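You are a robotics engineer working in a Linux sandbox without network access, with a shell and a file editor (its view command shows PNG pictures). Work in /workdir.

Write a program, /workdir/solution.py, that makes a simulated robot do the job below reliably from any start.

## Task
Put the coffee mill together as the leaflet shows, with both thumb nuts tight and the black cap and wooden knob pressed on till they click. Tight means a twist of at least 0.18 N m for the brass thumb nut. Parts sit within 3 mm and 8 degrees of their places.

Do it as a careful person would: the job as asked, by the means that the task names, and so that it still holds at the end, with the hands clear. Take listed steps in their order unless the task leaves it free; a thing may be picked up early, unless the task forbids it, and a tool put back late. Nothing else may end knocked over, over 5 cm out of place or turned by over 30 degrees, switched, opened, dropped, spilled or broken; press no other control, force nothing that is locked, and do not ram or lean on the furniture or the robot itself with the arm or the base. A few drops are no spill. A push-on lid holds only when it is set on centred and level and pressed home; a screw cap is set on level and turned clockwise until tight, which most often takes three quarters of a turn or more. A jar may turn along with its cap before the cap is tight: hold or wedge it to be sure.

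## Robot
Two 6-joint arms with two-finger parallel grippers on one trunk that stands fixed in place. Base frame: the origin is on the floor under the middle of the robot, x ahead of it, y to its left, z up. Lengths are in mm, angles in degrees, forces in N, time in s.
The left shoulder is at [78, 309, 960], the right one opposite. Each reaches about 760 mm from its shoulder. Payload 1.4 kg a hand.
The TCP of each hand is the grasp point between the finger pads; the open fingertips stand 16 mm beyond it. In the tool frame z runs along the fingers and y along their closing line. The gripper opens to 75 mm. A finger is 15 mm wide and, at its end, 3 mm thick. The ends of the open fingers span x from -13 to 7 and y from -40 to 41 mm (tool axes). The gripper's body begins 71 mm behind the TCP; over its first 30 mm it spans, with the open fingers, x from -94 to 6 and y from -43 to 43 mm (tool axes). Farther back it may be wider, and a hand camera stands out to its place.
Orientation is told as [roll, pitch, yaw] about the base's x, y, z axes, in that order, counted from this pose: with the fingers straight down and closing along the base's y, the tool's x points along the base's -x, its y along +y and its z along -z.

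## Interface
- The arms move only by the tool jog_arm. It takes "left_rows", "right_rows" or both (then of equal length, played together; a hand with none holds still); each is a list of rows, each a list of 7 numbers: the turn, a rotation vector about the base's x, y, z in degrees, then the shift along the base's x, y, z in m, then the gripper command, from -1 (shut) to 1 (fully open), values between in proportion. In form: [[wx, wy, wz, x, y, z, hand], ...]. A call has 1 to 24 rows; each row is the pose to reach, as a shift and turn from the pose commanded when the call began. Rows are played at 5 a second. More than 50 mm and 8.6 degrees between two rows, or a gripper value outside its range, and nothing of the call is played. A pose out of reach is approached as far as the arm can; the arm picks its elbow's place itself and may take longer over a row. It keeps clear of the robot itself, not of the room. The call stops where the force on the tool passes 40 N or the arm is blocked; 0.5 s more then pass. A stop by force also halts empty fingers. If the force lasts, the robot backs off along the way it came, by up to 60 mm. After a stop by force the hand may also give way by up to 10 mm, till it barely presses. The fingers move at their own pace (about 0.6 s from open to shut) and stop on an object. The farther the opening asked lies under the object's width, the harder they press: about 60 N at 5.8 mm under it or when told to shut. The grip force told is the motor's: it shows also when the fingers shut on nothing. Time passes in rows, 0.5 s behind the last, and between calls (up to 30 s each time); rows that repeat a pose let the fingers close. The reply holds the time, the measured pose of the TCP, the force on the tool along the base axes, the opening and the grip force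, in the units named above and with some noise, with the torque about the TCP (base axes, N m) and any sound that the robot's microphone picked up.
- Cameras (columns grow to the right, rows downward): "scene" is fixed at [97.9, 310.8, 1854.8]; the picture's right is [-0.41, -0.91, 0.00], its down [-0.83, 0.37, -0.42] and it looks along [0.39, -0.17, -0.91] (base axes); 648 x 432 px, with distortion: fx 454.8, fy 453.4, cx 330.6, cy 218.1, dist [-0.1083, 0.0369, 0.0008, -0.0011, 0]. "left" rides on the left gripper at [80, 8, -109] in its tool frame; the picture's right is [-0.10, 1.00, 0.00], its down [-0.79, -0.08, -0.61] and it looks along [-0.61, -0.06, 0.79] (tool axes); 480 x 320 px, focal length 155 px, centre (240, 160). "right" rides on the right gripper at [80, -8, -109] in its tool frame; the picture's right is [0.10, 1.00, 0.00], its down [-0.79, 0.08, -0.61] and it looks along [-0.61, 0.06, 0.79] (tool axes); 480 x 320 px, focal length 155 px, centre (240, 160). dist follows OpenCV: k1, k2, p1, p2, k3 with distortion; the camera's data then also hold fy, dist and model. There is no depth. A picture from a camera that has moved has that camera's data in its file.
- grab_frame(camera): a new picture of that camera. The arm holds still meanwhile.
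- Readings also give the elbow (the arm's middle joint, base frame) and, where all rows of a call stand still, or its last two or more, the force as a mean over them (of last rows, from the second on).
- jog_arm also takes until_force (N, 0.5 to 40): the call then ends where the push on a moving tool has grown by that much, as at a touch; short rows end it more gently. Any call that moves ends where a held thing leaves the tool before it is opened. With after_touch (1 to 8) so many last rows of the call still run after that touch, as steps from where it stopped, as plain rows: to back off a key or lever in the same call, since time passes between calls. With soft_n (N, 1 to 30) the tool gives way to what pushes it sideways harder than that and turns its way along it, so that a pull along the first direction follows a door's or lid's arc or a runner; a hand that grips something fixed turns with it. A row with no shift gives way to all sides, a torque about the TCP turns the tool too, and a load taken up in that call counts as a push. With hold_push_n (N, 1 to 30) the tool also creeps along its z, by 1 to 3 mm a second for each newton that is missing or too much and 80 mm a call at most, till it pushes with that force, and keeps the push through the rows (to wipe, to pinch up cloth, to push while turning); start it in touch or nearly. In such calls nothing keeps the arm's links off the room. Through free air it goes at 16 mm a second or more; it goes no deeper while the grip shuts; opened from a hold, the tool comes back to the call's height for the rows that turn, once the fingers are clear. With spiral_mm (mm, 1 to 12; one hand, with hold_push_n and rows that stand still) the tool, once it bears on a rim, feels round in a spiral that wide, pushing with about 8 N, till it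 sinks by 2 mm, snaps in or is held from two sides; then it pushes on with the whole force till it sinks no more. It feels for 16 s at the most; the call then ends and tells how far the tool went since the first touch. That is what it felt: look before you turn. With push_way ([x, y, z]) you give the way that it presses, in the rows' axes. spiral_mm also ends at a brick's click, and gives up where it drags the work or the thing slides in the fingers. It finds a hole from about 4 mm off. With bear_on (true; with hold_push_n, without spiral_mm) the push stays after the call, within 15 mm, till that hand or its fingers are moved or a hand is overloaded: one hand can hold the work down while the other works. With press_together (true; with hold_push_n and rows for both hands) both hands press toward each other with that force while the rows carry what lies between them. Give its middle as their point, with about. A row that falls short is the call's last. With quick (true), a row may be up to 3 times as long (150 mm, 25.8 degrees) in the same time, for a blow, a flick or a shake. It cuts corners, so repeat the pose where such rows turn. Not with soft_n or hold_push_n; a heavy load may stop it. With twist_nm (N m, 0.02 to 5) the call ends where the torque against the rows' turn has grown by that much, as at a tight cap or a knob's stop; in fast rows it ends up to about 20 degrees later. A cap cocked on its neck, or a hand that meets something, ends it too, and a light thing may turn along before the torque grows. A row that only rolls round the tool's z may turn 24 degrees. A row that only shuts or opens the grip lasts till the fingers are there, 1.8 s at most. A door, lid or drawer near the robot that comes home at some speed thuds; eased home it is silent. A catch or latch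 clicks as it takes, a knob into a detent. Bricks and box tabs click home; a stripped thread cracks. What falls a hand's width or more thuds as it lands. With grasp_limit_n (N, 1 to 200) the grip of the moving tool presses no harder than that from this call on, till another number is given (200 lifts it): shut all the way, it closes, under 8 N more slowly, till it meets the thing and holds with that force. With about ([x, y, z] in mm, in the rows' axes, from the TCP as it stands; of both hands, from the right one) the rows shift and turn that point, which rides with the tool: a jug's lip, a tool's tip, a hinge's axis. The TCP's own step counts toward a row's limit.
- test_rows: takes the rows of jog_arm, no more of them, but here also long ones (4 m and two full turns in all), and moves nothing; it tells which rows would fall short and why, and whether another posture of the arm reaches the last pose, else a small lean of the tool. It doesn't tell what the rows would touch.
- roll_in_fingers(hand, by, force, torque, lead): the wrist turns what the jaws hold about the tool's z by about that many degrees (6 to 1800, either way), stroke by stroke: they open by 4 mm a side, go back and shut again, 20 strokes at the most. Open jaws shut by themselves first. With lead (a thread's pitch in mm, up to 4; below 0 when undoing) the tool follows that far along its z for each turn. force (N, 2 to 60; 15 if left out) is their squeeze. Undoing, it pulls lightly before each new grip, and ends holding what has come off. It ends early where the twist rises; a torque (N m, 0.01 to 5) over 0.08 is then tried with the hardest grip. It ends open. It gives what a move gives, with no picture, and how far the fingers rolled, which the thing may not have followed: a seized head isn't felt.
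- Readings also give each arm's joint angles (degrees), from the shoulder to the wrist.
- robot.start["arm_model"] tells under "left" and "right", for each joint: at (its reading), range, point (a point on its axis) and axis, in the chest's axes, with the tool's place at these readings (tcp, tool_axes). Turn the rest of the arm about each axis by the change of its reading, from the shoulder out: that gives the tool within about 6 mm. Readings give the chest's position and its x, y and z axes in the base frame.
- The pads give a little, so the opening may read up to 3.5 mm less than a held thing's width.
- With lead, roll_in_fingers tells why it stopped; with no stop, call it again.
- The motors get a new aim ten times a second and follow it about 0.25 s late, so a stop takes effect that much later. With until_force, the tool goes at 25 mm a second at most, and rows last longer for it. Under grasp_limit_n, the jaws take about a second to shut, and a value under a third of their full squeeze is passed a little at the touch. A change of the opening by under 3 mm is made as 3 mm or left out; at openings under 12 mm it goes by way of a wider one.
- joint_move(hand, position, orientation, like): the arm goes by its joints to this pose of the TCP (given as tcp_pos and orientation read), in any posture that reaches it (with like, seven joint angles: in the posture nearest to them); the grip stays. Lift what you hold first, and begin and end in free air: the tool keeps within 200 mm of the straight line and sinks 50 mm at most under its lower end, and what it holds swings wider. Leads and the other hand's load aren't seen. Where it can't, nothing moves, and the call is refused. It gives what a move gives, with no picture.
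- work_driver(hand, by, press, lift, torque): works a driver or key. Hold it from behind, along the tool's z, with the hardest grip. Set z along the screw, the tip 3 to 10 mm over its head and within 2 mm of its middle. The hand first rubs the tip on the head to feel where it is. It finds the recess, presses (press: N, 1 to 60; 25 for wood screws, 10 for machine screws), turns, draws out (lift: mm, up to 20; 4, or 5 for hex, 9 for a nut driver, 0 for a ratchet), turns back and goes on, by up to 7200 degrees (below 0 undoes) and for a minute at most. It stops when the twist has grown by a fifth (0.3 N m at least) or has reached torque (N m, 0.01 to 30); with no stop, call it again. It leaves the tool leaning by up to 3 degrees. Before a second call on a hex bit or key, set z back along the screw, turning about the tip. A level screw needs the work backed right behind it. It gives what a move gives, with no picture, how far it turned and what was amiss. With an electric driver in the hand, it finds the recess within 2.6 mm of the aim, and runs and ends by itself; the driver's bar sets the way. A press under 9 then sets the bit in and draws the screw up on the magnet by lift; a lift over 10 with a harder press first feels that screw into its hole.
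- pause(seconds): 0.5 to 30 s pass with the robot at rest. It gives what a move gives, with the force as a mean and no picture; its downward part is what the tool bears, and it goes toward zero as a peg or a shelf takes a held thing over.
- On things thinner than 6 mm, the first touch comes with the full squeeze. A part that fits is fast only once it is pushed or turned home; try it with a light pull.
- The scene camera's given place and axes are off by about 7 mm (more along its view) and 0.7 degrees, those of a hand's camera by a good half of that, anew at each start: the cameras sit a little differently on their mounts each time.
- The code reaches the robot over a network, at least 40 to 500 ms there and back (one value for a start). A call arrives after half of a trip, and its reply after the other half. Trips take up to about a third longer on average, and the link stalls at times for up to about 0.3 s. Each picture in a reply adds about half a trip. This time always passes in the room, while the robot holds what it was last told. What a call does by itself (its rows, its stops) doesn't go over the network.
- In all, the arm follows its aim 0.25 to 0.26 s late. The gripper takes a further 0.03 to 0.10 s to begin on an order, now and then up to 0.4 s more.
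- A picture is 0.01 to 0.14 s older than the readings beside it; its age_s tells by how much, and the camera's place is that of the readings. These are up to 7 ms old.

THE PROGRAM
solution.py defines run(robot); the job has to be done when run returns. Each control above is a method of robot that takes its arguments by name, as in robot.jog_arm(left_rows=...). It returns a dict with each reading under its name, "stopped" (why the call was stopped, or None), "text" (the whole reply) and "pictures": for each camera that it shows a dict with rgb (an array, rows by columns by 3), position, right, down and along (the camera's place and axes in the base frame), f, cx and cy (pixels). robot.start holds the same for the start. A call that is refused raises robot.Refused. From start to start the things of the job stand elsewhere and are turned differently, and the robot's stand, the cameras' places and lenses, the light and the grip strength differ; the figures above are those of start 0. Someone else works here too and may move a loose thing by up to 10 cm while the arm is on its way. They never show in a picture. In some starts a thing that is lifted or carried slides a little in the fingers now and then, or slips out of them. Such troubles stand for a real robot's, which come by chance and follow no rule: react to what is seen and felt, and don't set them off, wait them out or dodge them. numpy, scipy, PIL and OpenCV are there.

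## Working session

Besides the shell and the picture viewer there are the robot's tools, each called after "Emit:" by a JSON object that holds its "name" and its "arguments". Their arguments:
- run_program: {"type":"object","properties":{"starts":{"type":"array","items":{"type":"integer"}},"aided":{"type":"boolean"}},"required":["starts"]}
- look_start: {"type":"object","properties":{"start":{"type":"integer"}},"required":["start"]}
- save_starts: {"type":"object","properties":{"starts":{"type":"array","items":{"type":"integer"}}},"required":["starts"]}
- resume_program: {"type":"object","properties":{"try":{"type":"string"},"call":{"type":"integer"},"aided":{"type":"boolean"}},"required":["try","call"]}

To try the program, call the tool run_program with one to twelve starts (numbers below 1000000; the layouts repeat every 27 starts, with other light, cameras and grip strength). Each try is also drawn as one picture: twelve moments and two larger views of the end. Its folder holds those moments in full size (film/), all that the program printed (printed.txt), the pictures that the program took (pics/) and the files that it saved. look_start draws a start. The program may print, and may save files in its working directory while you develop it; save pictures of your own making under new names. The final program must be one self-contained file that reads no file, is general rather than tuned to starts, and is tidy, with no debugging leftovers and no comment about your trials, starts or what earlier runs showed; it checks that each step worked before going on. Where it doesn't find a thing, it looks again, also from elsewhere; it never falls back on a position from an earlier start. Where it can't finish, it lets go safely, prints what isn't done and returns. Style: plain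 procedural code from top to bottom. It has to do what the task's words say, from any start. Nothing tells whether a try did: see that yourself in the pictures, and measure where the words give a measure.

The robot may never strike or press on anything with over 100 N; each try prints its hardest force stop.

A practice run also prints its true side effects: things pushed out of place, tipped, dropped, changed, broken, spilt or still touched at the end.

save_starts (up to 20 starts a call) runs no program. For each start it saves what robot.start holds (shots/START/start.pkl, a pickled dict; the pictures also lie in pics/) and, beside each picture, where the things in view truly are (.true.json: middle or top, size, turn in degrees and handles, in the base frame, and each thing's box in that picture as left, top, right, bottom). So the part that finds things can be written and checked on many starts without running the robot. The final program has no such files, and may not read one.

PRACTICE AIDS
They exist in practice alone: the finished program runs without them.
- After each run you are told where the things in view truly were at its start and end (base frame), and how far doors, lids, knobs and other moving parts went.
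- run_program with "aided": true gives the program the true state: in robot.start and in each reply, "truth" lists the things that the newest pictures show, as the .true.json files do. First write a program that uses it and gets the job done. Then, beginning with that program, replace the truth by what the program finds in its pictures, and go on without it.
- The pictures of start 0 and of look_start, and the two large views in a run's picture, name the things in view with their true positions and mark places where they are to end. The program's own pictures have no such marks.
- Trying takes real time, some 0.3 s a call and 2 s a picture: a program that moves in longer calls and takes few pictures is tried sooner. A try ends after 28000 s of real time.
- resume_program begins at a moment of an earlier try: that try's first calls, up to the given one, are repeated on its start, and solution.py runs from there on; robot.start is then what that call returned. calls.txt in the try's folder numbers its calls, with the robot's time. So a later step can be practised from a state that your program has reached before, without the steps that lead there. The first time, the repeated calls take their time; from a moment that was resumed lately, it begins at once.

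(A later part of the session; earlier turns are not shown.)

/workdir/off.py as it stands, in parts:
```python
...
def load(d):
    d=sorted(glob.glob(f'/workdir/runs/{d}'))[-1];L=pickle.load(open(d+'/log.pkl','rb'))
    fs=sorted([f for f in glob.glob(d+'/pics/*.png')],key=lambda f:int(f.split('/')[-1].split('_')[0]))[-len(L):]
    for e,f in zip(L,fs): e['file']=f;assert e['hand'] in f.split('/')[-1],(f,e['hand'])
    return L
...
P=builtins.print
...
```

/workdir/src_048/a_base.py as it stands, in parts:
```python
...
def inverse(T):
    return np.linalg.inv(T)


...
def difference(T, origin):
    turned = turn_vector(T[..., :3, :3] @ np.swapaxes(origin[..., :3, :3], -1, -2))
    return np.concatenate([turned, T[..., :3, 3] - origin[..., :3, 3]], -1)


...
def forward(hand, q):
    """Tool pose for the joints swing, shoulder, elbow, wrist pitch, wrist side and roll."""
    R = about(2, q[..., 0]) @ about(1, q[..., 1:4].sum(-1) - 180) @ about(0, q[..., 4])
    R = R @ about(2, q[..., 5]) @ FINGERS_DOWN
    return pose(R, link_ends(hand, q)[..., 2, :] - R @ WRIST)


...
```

```bash
cd /workdir && cat > t4.py <<'E'
from off import *
def row(f,v):
    d=difference(v['body'],v['B']);T=v['T']@inverse(v['mount']);t=difference(v['B']@inverse(v['body'])@T,T);r=difference(T,forward(v['hand'],v['q']))
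    P(f[15:-4],v['k'],v['hand'][0],v['q'].round(),T[:3,3].round(),'%.2f %d'%(v['score'],v['seen']),'res',t.round(1),'cal',r.round(1))
for s in (121,117,116):
    f=f'v/cal_050_start{s}.pkl';V=pickle.load(open(f,'rb'))
    for v in sorted(V,key=lambda v:v['q'][2]):
        if v['hand']=='right' and v['seen']>280 and v['score']>0.42 and v['q'][2]<66: row(f,v)
P()
for f in sorted(glob.glob('v/cal_0*.pkl')):
    for v in pickle.load(open(f,'rb')):
        if v['seen']>280 and v['score']>0.42 and v['q'][2]<36 and v['q'][1]>58: row(f,v)
E
python t4.py | sed 's/  */ /g;s/\[ /[/g;s/\. / /g;s/\.\]/]/g'
```

```text
121 60 r [24 69 25 59 47 86] [590 38 903] 0.45 600 res [-0.4 0.6 1.7 5 16.6 -8.3] cal [1.5 -3.5 0.4 6.8 7.7 8.7]
121 100 r [22 69 35 42 31 33] [615 4 855] 0.48 399 res [-0.2 0.3 0.8 3.4 11.9 -6.8] cal [1.7 -3.5 0.4 8.6 8.4 9.2]
121 98 r [35 61 36 55 4 -18] [530 64 896] 0.45 517 res [-0.2 0.4 0.9 2.2 9.1 -5.9] cal [2.6 -3.1 0.5 8.3 12.5 7.3]
121 70 r [18 62 36 66 44 97] [584 -33 905] 0.48 383 res [-0.3 0.7 1.2 6.1 10.8 -5.6] cal [1.3 -3.7 0.5 8.2 9.8 7.6]
121 101 r [22 70 44 31 31 33] [614 3 802] 0.56 327 res [-0.1 0.1 0.7 1.6 9.4 -4.4] cal [1.6 -3.5 0.7 7.4 10.7 9.5]
121 43 r [26 65 45 55 30 78] [554 3 818] 0.53 347 res [-0.2 0.4 0.6 3.8 4.7 -4.1] cal [1.8 -3.5 0.5 8.7 12.3 6.1]
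121 72 r [62 62 45 59 -68 -52] [427 109 896] 0.58 539 res [0 -0.6 0.3 -2.1 1.6 0.5] cal [3.9 -1.6 0.7 -0.1 14.4 -0.6]
121 259 r [39 49 46 75 -11 -54] [444 22 927] 0.44 430 res [-0.3 0.7 0.4 1 3.9 -0.1] cal [3 -3.1 0.3 9.6 14.5 3.3]
121 90 r [39 52 46 66 15 44] [460 51 912] 0.44 518 res [-0.2 0.1 0.5 0.2 4.8 -2.5] cal [2.8 -2.9 0.3 7.9 14.6 4.7]
121 252 r [53 66 46 52 1 3] [382 143 785] 0.45 369 res [0.1 0.3 0.5 0.3 -6.3 -0.8] cal [3.3 -2.3 0.2 5.4 15.7 1.5]
121 74 r [19 65 46 38 41 53] [608 -15 840] 0.57 392 res [-0.3 0.2 0.5 3.2 6.1 -4 ] cal [1.4 -3.6 0.7 7.5 10 9.1]
121 29 r [23 65 48 44 30 84] [602 -18 815] 0.48 304 res [-0.4 0.3 0.7 1.9 7.4 -3.3] cal [1.6 -3.5 0.3 9.5 8.8 8.6]
121 84 r [15 63 51 40 61 78] [596 -29 866] 0.51 409 res [-0.3 0.1 0.7 1.1 7.6 -2.5] cal [1 -3.7 0.4 7.4 4.9 8.1]
121 62 r [64 58 52 57 -71 -63] [415 112 904] 0.58 422 res [-0.1 -0.6 0 -0.1 -0.6 1.1] cal [3.9 -1.4 0.6 -0.7 14.2 -1.2]
121 137 r [49 61 52 58 14 47] [390 105 799] 0.56 411 res [-0.1 0.3 0.6 -2.9 -1.7 -0.6] cal [3.1 -2.4 0.4 4.1 17.2 1.2]
121 107 r [22 66 54 25 31 34] [608 -5 801] 0.56 337 res [-0.8 -0.1 0.2 0.4 5.1 -1.3] cal [1.6 -3.4 0.7 7.3 10.5 8.7]
121 110 r [30 45 54 77 -10 -83] [472 -39 931] 0.55 299 res [-0.2 -0.1 0 -0.1 1.2 -1 ] cal [2.5 -3.7 0.2 11.9 11.9 4.2]
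121 33 r [24 64 54 42 39 76] [561 11 807] 0.53 376 res [-0.4 -0 0.6 0.8 5.3 -1.9] cal [1.6 -3.4 0.6 7.7 10.8 7.5]
121 23 r [56 38 54 72 -24 -54] [355 89 981] 0.53 358 res [-0.2 -0 -0 0.5 0.6 -0 ] cal [3.7 -2.1 0.4 3.5 17.7 4.2]
121 50 r [23 58 56 22 15 14] [630 -18 858] 0.49 301 res [-0.1 -0.3 0.2 -0.3 2.4 -0.6] cal [1.8 -3.5 0.5 8.3 8.8 11.6]
121 82 r [29 50 57 57 35 66] [493 22 896] 0.56 345 res [-0.4 -0.1 0.1 -0.4 2.1 0.1] cal [1.9 -3.3 0.5 7.9 12.6 5.3]
121 31 r [36 51 57 45 9 27] [511 39 882] 0.46 555 res [-0.4 0.1 0.1 0.2 0.8 0.5] cal [2.6 -3 0.5 8.3 13.4 6.5]
121 119 r [57 52 58 56 8 22] [332 138 857] 0.55 466 res [0.3 -0.2 0.4 -0.7 -1.8 -0.7] cal [3.3 -2.1 0.2 3.9 16.8 1.9]
121 41 r [40 54 58 30 -18 0] [556 54 882] 0.46 547 res [0.1 -0.2 0.1 0 0.1 -0.1] cal [2.9 -2.9 0.8 6 13.7 9.1]
121 64 r [22 56 59 72 50 101] [467 -22 846] 0.53 368 res [-0.1 -0.3 0.1 0.6 4.2 -0.7] cal [1.4 -3.7 0.4 9.4 9.3 1 ]
121 68 r [63 59 60 29 -53 -38] [420 165 854] 0.54 668 res [-0.1 -0.4 0.2 -1.8 0.8 0.3] cal [3.7 -1.5 0.9 -0.3 14.6 4 ]
121 20 r [46 45 60 36 -14 -19] [483 113 939] 0.55 284 res [0.2 -0.1 0.2 -0.4 -0.1 -0.1] cal [3.2 -2.6 0.7 4.2 14.5 9.7]
121 129 r [50 53 61 56 14 44] [372 102 834] 0.61 338 res [0 -0.2 0.3 0 -1.9 -0.7] cal [3.1 -2.4 0.1 5.9 15.9 2 ]
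121 51 r [23 63 61 13 15 14] [628 -20 802] 0.64 324 res [-1.5 -0.4 0.4 -0.7 4.2 0.9] cal [1.8 -3.5 0.7 7.9 10.3 11.8]
121 94 r [39 45 63 43 8 2] [471 66 900] 0.45 604 res [-0.1 -0 0.1 -0.1 0.3 -0.1] cal [2.7 -2.8 0.5 7.6 13.6 6.5]
121 80 r [57 53 64 54 -51 -86] [424 80 847] 0.54 611 res [-0.3 -0.5 -0 -0.1 -0.4 -0.7] cal [3.8 -2 0.4 3.1 15.5 2 ]
121 78 r [42 46 65 50 7 56] [463 47 879] 0.49 545 res [-0.2 0.1 0.1 0.9 0.4 1.5] cal [2.8 -2.7 0.3 6.8 14.9 4.7]
121 120 r [57 55 65 45 8 21] [334 139 801] 0.53 463 res [0.1 -0.2 0.3 -0.4 -1.5 -0.4] cal [3.3 -2.1 0.4 2.7 17.4 2.1]
117 61 r [15 72 27 55 30 45] [620 -109 831] 0.52 325 res [0 0.5 -0.2 -11.9 -1.4 -0.3] cal [-4.4 2.7 -0.7 -5.3 -18.2 -12.8]
117 91 r [8 63 33 65 14 -4] [577 -194 872] 0.47 535 res [0 0.3 -0.2 -8.8 -1.1 0.6] cal [-3.5 3.4 -0.1 -9 -16.5 -8.3]
117 33 r [33 56 36 66 8 43] [520 -27 906] 0.43 541 res [0.1 0.1 0.2 -6.4 1 0.1] cal [-5.3 2 -0.3 -2.2 -18.7 -11.1]
117 31 r [13 67 37 58 45 85] [601 -97 838] 0.50 391 res [0 0.3 -0.3 -7.6 -2.7 0.3] cal [-4.5 2.3 -0.3 -5.8 -13.9 -13.1]
117 53 r [-1 59 41 59 62 91] [625 -196 924] 0.51 323 res [0.3 0.3 0 -5.3 0.1 1 ] cal [-3.7 2.8 -1 -4.8 -12 -13 ]
117 35 r [14 61 42 56 41 98] [611 -100 869] 0.46 394 res [0.2 0.1 -0.1 -6.2 -1.7 0.9] cal [-4.6 2.2 -0.5 -5.9 -13.6 -13.4]
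117 37 r [13 68 43 45 45 68] [611 -93 809] 0.49 315 res [-0.2 0.2 -0.3 -6.7 0.1 1.1] cal [-4.4 2.4 -0.8 -4.4 -17.2 -14 ]
117 207 r [26 55 46 53 14 22] [549 -50 885] 0.43 495 res [-0.4 0.3 -0.1 -2.3 1.2 0.7] cal [-4.9 2.4 -0.4 -4.7 -16.8 -11.7]
117 17 r [30 46 48 52 -12 5] [555 -73 954] 0.43 591 res [0.1 -0.1 -0.3 0.8 -2.5 -1.4] cal [-4.8 2.7 -0.6 -5.4 -15.6 -10.1]
117 223 r [26 55 53 44 13 22] [551 -50 850] 0.43 504 res [-0.4 0.8 0.1 1.1 0.8 1.2] cal [-4.8 2.5 -0.5 -4.1 -19.6 -12.4]
117 117 r [20 51 58 30 13 7] [609 -85 882] 0.47 417 res [-0.1 0.1 0.2 -0.1 4.2 1.5] cal [-4.4 3 -1.1 -4.7 -18.8 -14.7]
117 22 r [23 40 60 31 2 51] [623 -102 990] 0.53 407 res [-0 -0.1 0 -0.3 0.6 1.7] cal [-4.7 2.9 -1.6 -4 -16.1 -14.4]
117 229 r [16 55 63 38 56 63] [551 -53 849] 0.44 287 res [-0.1 -0.2 -0.5 -0.9 1.1 1.7] cal [-4.4 2 -0.7 -2.6 -14.4 -14.3]
117 16 r [30 40 66 30 -7 -95] [577 15 965] 0.47 434 res [-0.2 -0.3 0.1 -1.6 2.2 0.7] cal [-4.4 2 -0.9 -1.7 -16.7 -19.9]
116 170 r [16 65 26 58 3 -17] [611 -139 884] 0.47 536 res [-0.3 0.2 -1.3 -12.6 -12 -0.8] cal [-2.8 5.2 0.1 -11.5 -23.3 -14.7]
116 83 r [51 58 40 49 -7 -16] [444 127 890] 0.65 527 res [-0.1 -0 -0.4 -2.3 -3.5 -0.7] cal [-5.6 3 0.2 2 -26.6 -17.2]
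116 24 r [10 59 41 55 0 -3] [598 -222 865] 0.52 585 res [-0 0.1 -1 -9.7 -7.9 0.6] cal [-1.9 5.5 0.3 -15.1 -20.3 -11.9]
116 352 r [-7 49 44 66 9 30] [560 -374 931] 0.52 302 res [-0.2 -0.2 -1.1 -11.7 -7.6 1.2] cal [-0.1 5.3 0.3 -18.1 -12.4 -10 ]
116 454 r [9 52 46 36 25 39] [659 -175 932] 0.56 379 res [-0.3 -0.2 -0.9 -7 -7.1 0.6] cal [-2.3 4.8 -0.3 -9.9 -17.3 -19.5]
116 16 r [31 47 47 51 -14 5] [560 -76 954] 0.55 557 res [0.2 0 -0.2 -4.1 -2.6 0.1] cal [-4.1 4.8 -0 -6.1 -24.4 -14.5]
116 386 r [43 44 48 56 -1 -35] [444 63 967] 0.48 390 res [0.1 -0.3 0.3 -3.4 -0 -0.7] cal [-4.8 3.5 0.2 -0.4 -25.5 -15 ]
116 82 r [51 62 48 38 -7 -16] [442 127 811] 0.64 421 res [0.2 -0.1 0.1 -1.8 -2.1 0.7] cal [-5.4 3 0.2 2.6 -28.7 -15.2]
116 385 r [-8 40 50 79 15 9] [483 -336 975] 0.45 300 res [-0.1 -0.2 -0.4 -5.4 -2.5 0.4] cal [0.1 5.1 0.5 -16.6 -9.1 -5.8]
116 29 r [50 51 54 53 -22 -54] [434 69 880] 0.62 316 res [-0 0 -0.1 0 -1 -1.5] cal [-5.4 3.6 0.2 0.3 -28.3 -12 ]
116 427 r [7 42 55 60 21 3] [535 -202 949] 0.44 363 res [-0.2 0.3 -0.1 -2.9 -1.7 1.1] cal [-1.4 4.8 0.1 -12.5 -16.8 -9.9]
116 358 r [2 43 56 74 14 -36] [489 -237 939] 0.45 481 res [-0 -0 -0.3 -3.5 -2.6 1.3] cal [-0.7 5 0.4 -14.7 -15.1 -4.9]
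116 18 r [24 39 60 29 -0 51] [625 -102 991] 0.60 407 res [-0.1 0.1 0.2 0.7 1.5 -1.1] cal [-3.8 4.8 -0.4 -4.3 -21.6 -21.7]
116 17 r [-9 39 60 73 10 -33] [476 -328 946] 0.59 387 res [-0.2 -0.2 -0.2 -1.4 1.1 0.8] cal [0.4 5.2 0.7 -17.4 -9 -5.1]
116 342 r [33 40 61 53 -17 18] [510 -98 942] 0.42 366 res [0.4 -0 0 0.7 -1.2 -1.5] cal [-4.2 4.8 0.2 -6.2 -23.5 -11 ]
116 411 r [42 33 61 70 -23 -71] [420 -35 975] 0.49 368 res [0.1 -0.3 0 -1.3 -1.4 -1.8] cal [-4.6 4.5 0.3 -4.7 -25.1 -9.5]
116 21 r [48 43 61 26 -14 -22] [484 112 941] 0.62 371 res [0.1 -0.2 0.1 -0.1 -0.5 0.8] cal [-5.7 3.1 -0.2 4 -25.8 -20.6]
116 30 r [50 53 61 43 -22 -54] [435 71 823] 0.62 284 res [0.1 -0.2 0.1 0.5 -0.5 0.8] cal [-5.4 3.6 0.3 -0.6 -28.4 -11.9]
116 376 r [32 37 64 52 -4 -44] [478 -38 938] 0.49 356 res [0.2 -0.1 0.4 -0.6 1.4 0.3] cal [-3.9 4.5 0.3 -6.6 -24.2 -12.5]

100 24 r [56 69 32 39 -6 -7] [421 232 857] 0.63 563 res [0 -0.2 0 -1.3 2 -0.2] cal [0.9 -0.5 -1.9 -4.1 5.4 -1.6]
101 29 r [29 72 20 44 -11 -16] [639 -9 878] 0.61 329 res [0.1 -0.1 -0.8 -9.6 -3.5 -1.9] cal [-3.9 2.6 2.5 -2.8 -11.4 -11.7]
101 30 r [29 76 25 34 -10 -15] [647 -7 818] 0.60 345 res [0.1 0.2 -0.2 -7.4 -2.5 -1.7] cal [-3.9 2.5 2.6 -4.2 -9.6 -11.5]
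101 31 r [29 75 33 27 -10 -15] [649 -7 798] 0.60 331 res [0.2 -0 -0.3 -4.6 -1.1 -0.8] cal [-4 2.6 2.5 -4.2 -10.5 -13.1]
101 55 r [39 67 35 28 2 -2] [577 115 864] 0.46 448 res [0.1 0.2 -0.1 -0.3 -3.9 -2.9] cal [-4.3 0.9 2.4 -0.7 -9.4 -13.4]
101 140 r [48 67 27 71 -23 -100] [465 102 862] 0.52 467 res [0.2 0.2 0.4 -5.4 -0.6 0.5] cal [-3.5 2.9 2.8 -3.9 -12.9 -9.8]
101 253 r [26 60 35 58 -2 -31] [563 -43 895] 0.48 563 res [-0 0.2 0.3 -3.3 1.7 0.1] cal [-2.6 2.5 2.9 -5.1 -10.7 -8 ]
103 107 l [-25 60 25 75 -1 -7] [538 75 928] 0.54 316 res [-0.2 -0.1 0.1 0.6 0.7 0.1] cal [-1.4 1 1.9 -1.7 0.8 -0.9]
103 335 l [-50 70 27 64 39 59] [484 -87 854] 0.47 543 res [-0.1 -0.4 -0.4 -1.9 -3.5 1 ] cal [-1.5 0.3 1.3 -0.4 2.1 -5 ]
104 83 l [-55 68 35 30 42 60] [512 -201 890] 0.57 574 res [0.1 -0.3 -0.2 -1.5 -1.1 0.7] cal [-4.1 0.2 0.7 1.9 -3.5 -0.6]
104 95 r [13 67 32 50 -3 -1] [647 -184 850] 0.48 290 res [-0.3 -0.7 -0.6 -1.2 0.3 1.7] cal [1.7 0 -2.2 2.5 -7.5 0 ]
105 61 r [31 65 33 41 17 -17] [569 54 879] 0.55 524 res [-0.1 0.3 0.3 -7.8 3.8 -0.7] cal [-2.4 3.3 -2.3 4.1 -22.5 -12.9]
105 258 r [36 59 26 56 10 -27] [522 73 958] 0.52 424 res [0 0.6 0.3 -8.4 3 -2.2] cal [-2.6 2.9 -2.3 5.7 -21.3 -12.5]
105 367 r [23 75 22 36 25 25] [654 -14 856] 0.60 299 res [-1.2 0.7 0.5 -10 3 -1.2] cal [-1.9 3.8 -2.3 1 -22.8 -14.1]
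108 163 r [39 60 36 65 -18 -76] [501 53 887] 0.50 469 res [-0 0 0.2 -1.4 3.7 0.5] cal [1.5 2 0.7 -8.3 4.5 -3.3]
109 55 l [-32 62 28 66 9 -14] [547 34 905] 0.65 324 res [-0.3 -0.6 0.1 -0.7 0.5 0.9] cal [0.7 2.6 -0.7 -4.6 0.7 -8.2]
109 99 l [-27 65 25 70 -8 -46] [556 50 891] 0.56 370 res [0.3 -0.1 -0.1 -1.7 -0.1 -1.1] cal [0.7 2.5 -0.7 -6.5 -1.8 -7.4]
109 130 l [-60 75 33 18 65 75] [504 -212 875] 0.59 405 res [-0.1 -0.5 -0.6 -1.2 -3.5 2.4] cal [2.5 1.6 -1.3 -0.4 2.8 -16.1]
109 134 l [-60 67 28 57 48 70] [444 -163 891] 0.58 669 res [-0.1 -0.3 -0.4 -1.8 -2.5 1.7] cal [1.9 2 -0.9 -2.3 4.2 -12.7]
109 287 r [33 60 29 70 5 1] [498 0 906] 0.53 404 res [0.1 -0 -0.1 -2.8 -2.4 -0.8] cal [-4.3 0.3 -1.3 -5.4 -5.4 -7.3]
112 240 r [35 70 22 61 2 2] [540 57 876] 0.46 560 res [-0.2 0.9 0.7 3.5 6.8 -7.2] cal [1.1 -3.1 1.7 2.9 14.6 3.8]
113 127 l [-34 64 34 63 2 0] [517 11 857] 0.48 485 res [-0 0 -0 0.4 0.7 0.3] cal [-0.2 1.5 1.5 3 10.9 -5.4]
115 74 l [-14 68 26 65 1 3] [600 165 857] 0.49 394 res [-0.3 -0.6 -0.1 -0.8 0.2 1.3] cal [0.4 1.5 1.5 -4.7 -0.4 -4.2]
116 170 r [16 65 26 58 3 -17] [611 -139 884] 0.47 536 res [-0.3 0.2 -1.3 -12.6 -12 -0.8] cal [-2.8 5.2 0.1 -11.5 -23.3 -14.7]
117 61 r [15 72 27 55 30 45] [620 -109 831] 0.52 325 res [0 0.5 -0.2 -11.9 -1.4 -0.3] cal [-4.4 2.7 -0.7 -5.3 -18.2 -12.8]
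117 91 r [8 63 33 65 14 -4] [577 -194 872] 0.47 535 res [0 0.3 -0.2 -8.8 -1.1 0.6] cal [-3.5 3.4 -0.1 -9 -16.5 -8.3]
118 55 r [55 70 33 37 -24 -28] [464 208 856] 0.52 307 res [0 -0.3 0.1 -0.2 0.1 0.7] cal [-0.5 -2.4 1.8 -3.1 9.5 2.4]
119 72 l [-24 63 27 73 -0 -2] [543 83 897] 0.48 492 res [-0 -0.1 -0.2 -0.6 -1.2 0.5] cal [-0.5 0.7 4.3 -0.2 -0.7 -2.7]
119 171 r [33 62 33 58 8 10] [537 15 887] 0.43 495 res [-0.5 0.3 0.1 0.3 1.9 -0.2] cal [-1.5 -1.4 3.4 3.3 -4.5 -2.2]
119 177 r [32 68 21 64 9 13] [546 16 885] 0.48 474 res [-0.6 0.5 0.2 1.2 1.3 -0.8] cal [-1.5 -1.4 3.6 2.6 -3.1 -2.2]
120 142 r [49 66 29 65 -45 -60] [506 64 887] 0.53 470 res [0 0.1 -0.2 2.7 -2 0 ] cal [2 -0.2 -1.2 4.8 2.6 -4.7]
121 60 r [24 69 25 59 47 86] [590 38 903] 0.45 600 res [-0.4 0.6 1.7 5 16.6 -8.3] cal [1.5 -3.5 0.4 6.8 7.7 8.7]
121 70 r [18 62 36 66 44 97] [584 -33 905] 0.48 383 res [-0.3 0.7 1.2 6.1 10.8 -5.6] cal [1.3 -3.7 0.5 8.2 9.8 7.6]
121 98 r [35 61 36 55 4 -18] [530 64 896] 0.45 517 res [-0.2 0.4 0.9 2.2 9.1 -5.9] cal [2.6 -3.1 0.5 8.3 12.5 7.3]
121 100 r [22 69 35 42 31 33] [615 4 855] 0.48 399 res [-0.2 0.3 0.8 3.4 11.9 -6.8] cal [1.7 -3.5 0.4 8.6 8.4 9.2]
122 97 l [-23 70 22 86 1 -0] [503 101 857] 0.43 544 res [-0.2 0.1 -0.1 1.9 -1.8 -3.4] cal [-1.4 -0.7 0.3 1.2 -9.7 -1.7]
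122 103 l [-23 64 34 77 0 -2] [504 101 855] 0.42 536 res [-0.2 -0.3 -0.1 0.1 0.7 -0.5] cal [-1.2 -0.6 0.2 0.8 -9.9 -2.2]
123 71 r [49 70 31 30 -2 -4] [503 204 859] 0.56 451 res [0.1 -0.2 -0 1.1 0.7 1.2] cal [-1.4 -0.9 -0.5 -0.6 -1.4 -6.8]
123 147 r [60 68 31 63 -31 -90] [401 179 846] 0.60 466 res [-0 -0 0.2 -1.8 1.3 0.7] cal [-1.4 -1 -0.3 2 -3.5 -4.6]
```

```bash
cd /workdir && sed -n '/^STEPS/,/^def seat_of/p' src/b_shapes.py; grep -n "def step" -A8 src/b_shapes.py; cat src/c_motion.py
```

```text
STEPS = {
    "drawer": step((-4.5, 0, 10, 0)),
    "ring": step((0, 0, 60, 0), [(17.5, 0.35)], 11),
    "spindle": step((0, 0, 60, 0), [(14.5, 0.4)]),
    "hopper": step((0, 0, 78, 90), [(114, 3), (25.5, 0.4)]),
    "left nut": step((0, STUD_Y, 83, 0), [(20, 0.35)], 6),
    "right nut": step((0, -STUD_Y, 83, 0), [(20, 0.35)], 6),
    "bush": step((0, 0, 104.5, 0), [(87.5, 0.8), (73.5, 0.6), (35.5, 0.5), (11, 0.4)], 8.5, "spindle", 31.5),
    "lid": step((0, 0, 118.5, 0), [(73.5, 1), (21, 0.7)], 0, "spindle", 17),
    "dial": step((0, 0, 141.6, 0), [(50.5, 0.5), (37, 0.4)], 0, "spindle", 33),
    "crank": step((0, 0, 159.7, -90), [(32.5, 0.5), (19, 0.4)], 0, "spindle", 15),
    "cap": step((0, 0, 178.7, 0), [(13.5, 0.4)], 0, "spindle", 9),
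    "knob": step((0, -CRANK_ARM, 164.7, 0), [(24.5, 0.4)], 4, "crank"),
}


def on_body(x, y, z, yaw=0):
    return world.things["body"].T @ pose(about(2, yaw), [x, y, z])


def seat_of(name):
182:def step(seat, mouths=(), release=0, guide=None, guided=0):
183-    return Record(seat=seat, mouths=mouths, release=release, guide=guide, guided=guided)
184-
185-
186-# In the leaflet's order: the seat (x, y, z, yaw) on the body; the heights above it at which the part meets a mouth
187-# or a shoulder, each with the play there; the height at which the fingers let go; the loose pin that it goes onto;
188-# and the height down to which it has to follow that pin.
189-STEPS = {
190-    "drawer": step((-4.5, 0, 10, 0)),
# ---------------------------------------------------------------- keeping clear

# Balls (x, y, z, radius) in the tool frame that cover one finger and the rest of the hand.
FINGER_BALLS = np.array([
    (5.5, 1.2, 13.5, 2), (-1, 1.2, 13.5, 2), (5, 2, 6, 2.5), (-8, 2, 6, 2.5), (-1, 2, 4, 2.5),
    (4.5, 2.5, -2, 3), (-14, 2.5, -2, 3), (-5, 3, -5, 3), (4, 3.5, -12, 4), (-20, 3.5, -12, 4),
    (-8, 4, -16, 5), (2, 6, -24, 6), (-26, 5, -24, 6), (0, 9, -37, 9), (-17, 8, -33, 9), (-35, 7, -38, 9),
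    (-3, 13, -57, 14), (-26, 12, -54, 14), (-50, 10, -54, 12), (-70, 10, -62, 11), (-86, 10, -66, 10)])
HAND_BALLS = np.array(
    [(x, y, -83, 17) for x, y in product((-8, -32, -56, -80), (-29, 0, 29))]
    + [(*corner, 6) for corner in product((0, -89), (-38, 38), (-76, -96))]
    + [(-44, 0, z, 34) for z in (-110, -140, -175)]
    + [(-80, 0, -110, 20), (10, 0, -128, 9), (35, 0, -126, 9), (60, 0, -124, 9)])
PAD, TIP, TOE = np.array([(1.5, 0, 6), (4, 0, 15), (1.5, 0, 15)])  # Where the fingers grip, push ahead and press down.
CAMERA_BALL = {"left": (88, 9, -122, 14), "right": (88, -9, -122, 14)}


def block(T, *box):
    return Record(shape=shape(boxes=[box], step=20), T=T)


def balls(hand, T, opening, load=None):
    """Centres and radii of balls round the forearm, the hand and its load (part, pose in the tool)."""
    finger = FINGER_BALLS + [0, opening / 2, 0, 0]
    finger[:, 3] -= np.clip(7 + finger[:, 2] / 5, 0, 9)  # The fingertips may come closer to things than the rest.
    local = np.vstack([finger, finger * [1, -1, 1, 1], HAND_BALLS, CAMERA_BALL[hand]])
    if load:
        points = apply(load[1], outline(load[0].shape, np.array([1e3, 0, 0]))[::5, :3])
        local = np.vstack([local, np.c_[points, np.zeros(len(points))]])
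    q = joints(hand, T)
    elbow, pitch_joint, wrist = np.moveaxis(link_ends(hand, q), -2, 0)
    motor = wrist + 62 * (about(2, q[..., 0]) @ about(1, q[..., 1:4].sum(-1) - 180))[..., 0]
    links = np.stack([motor] + [pitch_joint + k * (elbow - pitch_joint) for k in (0, 0.2, 0.4, 0.7)], -2)
    return np.concatenate([apply(T, local[:, :3]), links], -2), np.r_[local[:, 3], 41, [39] * 4]


def room_around(points, ignore=()):
    """Distance of points from the nearest thing known in the room."""
    gaps = [distance_to(item, points) - (5 if item.kind == "leaflet" else 0) for item in world.things.values()
            if item.state != "held" and item.name not in ignore]
    return np.min(gaps + [distance_to(item, points) for item in world.room.values()] + [points[..., 2] - TABLE], 0)


def clearance(hand, T, opening, load=None, ignore=(), other_arm=True):
    """Least distance between the arm at poses T and everything else."""
    centres, radii = balls(hand, T, opening, load)
    gap = (room_around(centres, ignore) - radii).min(-1)
    if other_arm:
        other = world.arm[OTHER[hand]]
        for centre, radius in zip(*balls(OTHER[hand], tool(OTHER[hand]), other.opening)):
            gap = np.minimum(gap, (np.linalg.norm(centres - centre, axis=-1) - radii).min(-1) - radius - 15)
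        if other.load:
            gap = np.minimum(gap, (distance_to(other.load[0], centres) - radii).min(-1) - 10)
    return gap


# ---------------------------------------------------------------- moving

STIFFNESS = np.radians([80, 80, 80, 10, 5, 5])  # N m for each degree between command and joint.

# Friction holds a joint back by so many degrees, and by so many more for each N m of load.
FRICTION = np.array([[0.25, 0.28, 0.3, 0.5, 0.53, 0.55], [0, 0.098, 0.085, 0.45, 0.42, 0]])

# Learned while moving: each joint's share of that friction, its uncompensated share of load, and the weight held.
DRAG_MEAN = np.r_[[1.0] * 6, 0, -0.035, -0.025, -0.022, -0.07, 0, 0]
DRAG_SPREAD = np.r_[[0.25] * 6, [0.02] * 6, 0.3]
LAG_SCATTER = np.array([0.2, 0.25, 0.3, 0.2, 0.13, 0.13])

# A pulse moves a joint by the gain times what it has beyond the friction, give or take the scatter.
PULSE_GAIN = np.array([0.25, 0.6, 0.5, 0.4, 0.3, 0.3])
PULSE_SCATTER = np.array([0.05, 0.15, 0.15, 0.05, 0.05, 0.1])


def take_readings(reply):
    world.reply = reply
    world.heard += str(reply.get("heard", ""))
    for hand, arm in world.arm.items():
        q = read_joints(reply, hand)
        arm.slack = np.clip(arm.slack + (q - arm.q) / 0.2, -1, 1)
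        arm.q, arm.width = q, reply[hand + "_gripper_width"]
        if arm.load:
            arm.load[0].T = tool(hand) @ arm.load[1]


def hold_still():
    """Command the poses that the arms are at, so that the commanded poses are known again."""
    for hand, arm in world.arm.items():
        position, orientation = (world.reply[hand + key] for key in ("_tcp_pos", "_orientation"))
        arm.command = arm.q
        with suppress(world.robot.Refused):
            take_readings(world.robot.joint_move(hand=hand, position=position, orientation=orientation))


def play(hand, commands, **options):
    """Send joint commands as rows, splitting steps that are too long for one row."""
    arm, ahead = world.arm[hand], list(commands)[::-1]
    while ahead:
        poses = [forward(hand, arm.command)]
        while ahead and len(poses) <= 24:
            step = difference(forward(hand, ahead[-1]), poses[-1])
            if np.linalg.norm(step[:3]) > 8.3 or np.linalg.norm(step[3:]) > 48:
                ahead.append((ahead[-1] + arm.command) / 2)
            else:
                arm.command = ahead.pop()
                poses.append(forward(hand, arm.command))
        rows = difference(np.array(poses[1:]), poses[0]) / [1, 1, 1, 1e3, 1e3, 1e3]
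        rows = np.insert(rows, 6, np.clip(arm.opening / 37.5 - 1, -1, 1), axis=1)
        take_readings(world.robot.jog_arm(**{hand + "_rows": rows.tolist()}, **options))
        reason = world.reply["stopped"]
        if reason or any("out of reach" in key for key in world.reply):
            hold_still()
            if reason or np.linalg.norm(difference(forward(hand, arm.q), poses[-1])) > 30:
                raise Trouble(f"the {hand} arm was stopped: {reason or 'out of reach'}")


def strain(hand, q, force, point=PAD):
    """How far beyond q to command the joints for a point of the tool to exert a force (N)."""
    return np.degrees(force) / 1000 @ jacobian(hand, q, point)[3:] / STIFFNESS


def lag_terms(hand, q, way):
    """The matrix that turns the arm's drag into how far its joints, moving in these ways, trail their commands."""
    load, loads = world.arm[hand].load, joint_loads(q)
    carried = strain(hand, q, UP, apply(load[1], load[0].shape.middle)) if load else np.zeros(6)
    return np.c_[np.diag(way * (FRICTION[0] + FRICTION[1] * np.abs(loads))), np.diag(loads / STIFFNESS), carried]


def command_for(hand, q, way=0):
    return q + lag_terms(hand, q, way) @ world.arm[hand].drag


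def at_rest(hand):
    """The command under which the arm stays where it is and presses on nothing."""
    return command_for(hand, world.arm[hand].q)


def learn_drag(hand):
    """Refine the drag by the lag at the end of a move through free air."""
    arm = world.arm[hand]
    terms = lag_terms(hand, arm.q, arm.way)
    for j in np.flatnonzero(arm.way):
        surprise, reach = arm.command[j] - arm.q[j] - terms[j] @ arm.drag, arm.drag_doubt @ terms[j]
        gain = reach / max(terms[j] @ reach + LAG_SCATTER[j] ** 2, surprise ** 2 / 4)
        arm.drag, arm.drag_doubt = arm.drag + gain * surprise, arm.drag_doubt - np.outer(gain, reach)


def set_fingers(hand, opening, force=200):
    if world.arm[hand].opening == 0:
        play(hand, [at_rest(hand)])
    world.arm[hand].opening = opening
    play(hand, [at_rest(hand)] * 4, grasp_limit_n=force)


def follow(hand, poses, rest=2, push=0.0):
    """Lead the tool through true poses, commanding each joint ahead by what friction holds back."""
    arm = world.arm[hand]
    wanted = motor_angles(hand, np.asarray(poses))
    way, commands = np.zeros(6), []
    for q, step in zip(wanted, np.diff(np.vstack([arm.q - BACKLASH * arm.slack, wanted]), axis=0)):
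        way = np.clip(way + step / 0.25, -1, 1)
        commands.append(command_for(hand, q + BACKLASH * way, way) + strain(hand, q, -push * UP))
    before = np.vstack([arm.q, wanted])[-8:]
    play(hand, commands + commands[-1:] * rest)
    arm.way = np.trunc(way) * (way * step > 0.05) * ((way * (arm.q - before)).max(0) > 0.5)


def pulse(hand, change, J):
    """Move the fewest joints that give a small change, by a short pulse that avoids their stick-slip."""
    arm, J = world.arm[hand], J * grid(*[(0, 1)] * 6)[1:, None]
    steps = np.linalg.pinv(J, 1e-2) @ change
    miss = (((J @ steps[..., None])[..., 0] - change) ** 2).sum(1)
    miss += ((J * (PULSE_SCATTER + 0.2 * np.abs(steps[:, None]))) ** 2).sum((1, 2))
    step = np.clip(steps[miss.argmin()], -1, 1).round(3)
    way, link = np.sign(step), arm.q - BACKLASH * arm.slack
    side = (way > 0).astype(int), np.arange(6)
    start = np.where(way == 0, arm.q, link + 2 * BACKLASH * way)
    beyond = way * arm.pulse[side] + np.tanh(2 * step) / 2 / PULSE_GAIN + step * np.abs(step) / 2
    play(hand, [command_for(hand, start, 1.2 * way) + beyond, command_for(hand, start) + np.clip(step, -0.3, 0.3)])
    made = arm.q - BACKLASH * arm.slack - link
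    PULSES.append((hand, step, made, arm.pulse[side], arm.q))  #D
    stuck = way * made < 0.02 * way ** 2
    arm.pulse[side] += np.clip(0.4 * way * (step - made) / PULSE_GAIN, -0.25, 0.15) + 0.1 * stuck
    arm.pulse = np.clip(arm.pulse, -0.7, 1.2)


def settle(hand, T, point=PAD, gauge=np.diag([0.9, 0.9, 0.9, 1.2, 1.2, 1.2])):
    """Bring the tool to rest at T; gauge turns the miss at one of its points into shares of what is allowed."""
    world.arm[hand].pulse *= 0.6
    for _ in range(10):
        miss = gauge @ difference(T @ shift(point), tool(hand) @ shift(point))
        if np.abs(miss).max() < 1:
            break
        pulse(hand, miss, gauge @ jacobian(hand, world.arm[hand].q, point))


def straight(start, end, step=30.0):
    change = difference(end, start)
    n = int(max(np.linalg.norm(change[:3]) / min(step / 2, 7), np.linalg.norm(change[3:]) / step)) + 1
    return nudged(start, np.outer(np.arange(1, n + 1) / n, change))


def glide(hand, end, step=6.0):
    follow(hand, straight(tool(hand), end, step))


def swing(hand, start, end):
    """Poses from start to end on an arc about the shoulder."""
    frames = [pose(about(2, heading(T[:3, 3] - SHOULDER[hand])), SHOULDER[hand]) for T in (start, end)]
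    a, b = inverse(frames[0]) @ start, inverse(frames[1]) @ end
    roll = [joints(hand, T)[5] for T in (start, end)]
    a, b = a @ pose(about(2, roll[0])), b @ pose(about(2, roll[1]))
    change, sweep = difference(b, a), difference(frames[1], frames[0])
    n = int(max(np.linalg.norm(change[:3]) / 6, np.linalg.norm(change[3:]) / 30, abs(sweep[2]) / 3.5,
                abs(roll[1] - roll[0]) / 7)) + 1
    k = np.arange(1, n + 1) / n
    spin = pose(about(2, -roll[0] - k * (roll[1] - roll[0])))
    return nudged(frames[0], np.outer(k, sweep)) @ nudged(a, np.outer(k, change)) @ spin


def way_out(hand, T, steps, opening):
    """Poses by which the arm gets from T into the open, each a small step clearer and higher than the last."""
    path, load = [T], world.arm[hand].load
    height = TABLE + STUD_TOP + 25 + T[2, 3] - balls(hand, T, opening, load)[0][:, 2].min()
    while len(path) <= steps and (clearance(hand, path[-1], opening, load) < 30 or path[-1][2, 3] < height):
        options = nudged(path[-1], chance.uniform(-1, 1, (150, 6)) * [3, 3, 3, 12, 12, 12])
        merit = np.minimum(clearance(hand, options, opening, load), 3 * joint_room(hand, options))
        path.append(options[np.argmax(np.minimum(merit, 32) + 0.25 * options[:, 2, 3])])


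def route(hand, end):
    """The lowest path to end that stays in reach and well clear of everything, or None."""
    arm = world.arm[hand]
    opening = max(arm.opening, arm.width)
    for steps in (0, 4, 10, 25):
        first, last = (way_out(hand, T, steps, opening) for T in (tool(hand), end))
        ends = np.array([first[-1], last[-1]])
        at_ends, least_room = clearance(hand, ends, opening, arm.load), min(0, joint_room(hand, ends).min()) - 1
        out = (ends[:, :3, 3] - SHOULDER[hand]) * [1, 1, 0]
        for inward, height in product((0, 60, 140, 220), (0, 820, 860, 900, 940, 980, 1020, 1060)):
            back = np.clip(np.linalg.norm(out, axis=1) - 280, 0, inward)
            vias = shift(-back[:, None] * unit(out)) @ raised(ends, np.maximum(height - ends[:, 2, 3], 0))
            path = np.concatenate([straight(ends[0], vias[0], 20), swing(hand, *vias), straight(vias[1], ends[1], 20)])
            from_ends = np.linalg.norm(path[:, None, :3, 3] - ends[:, :3, 3], axis=2)
            needed = np.minimum((at_ends - 2 + 0.12 * from_ends).min(1), 22)
            if joint_room(hand, path).min() > least_room and np.all(clearance(hand, path, opening, arm.load) > needed):
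                return np.concatenate([first[1:], path, last[:-1][::-1]])


def go_along(hand, path):
    """Follow a path through free air, slowly where there is little room."""
    arm = world.arm[hand]
    paces = np.clip(2 * clearance(hand, path, max(arm.opening, arm.width), arm.load) - 20, 5, 50)
    follow(hand, np.concatenate(list(map(straight, [tool(hand), *path], path, paces))), rest=3)
    learn_drag(hand)


def travel(hand, *ends):
    """Go to the first of the poses to which there is a clear way."""
    for end in ends:
        if joint_room(hand, end) > -1 and (path := route(hand, end)) is not None:
            return go_along(hand, path)
    raise Trouble(f"the {hand} arm has no clear way")


def home(hand):
    azimuth = 25 if hand == "left" else -25
    return pose(pointing(azimuth, 10), SHOULDER[hand] + about(2, azimuth) @ [250, 0, 30])


def park(hand):
    """Draw an arm back to the trunk; if the other arm is in its way, that one first."""
    if np.abs(difference(home(hand), tool(hand))).max() > 15:
        if route(hand, home(hand)) is None:
            travel(OTHER[hand], home(OTHER[hand]))
        travel(hand, home(hand))
```

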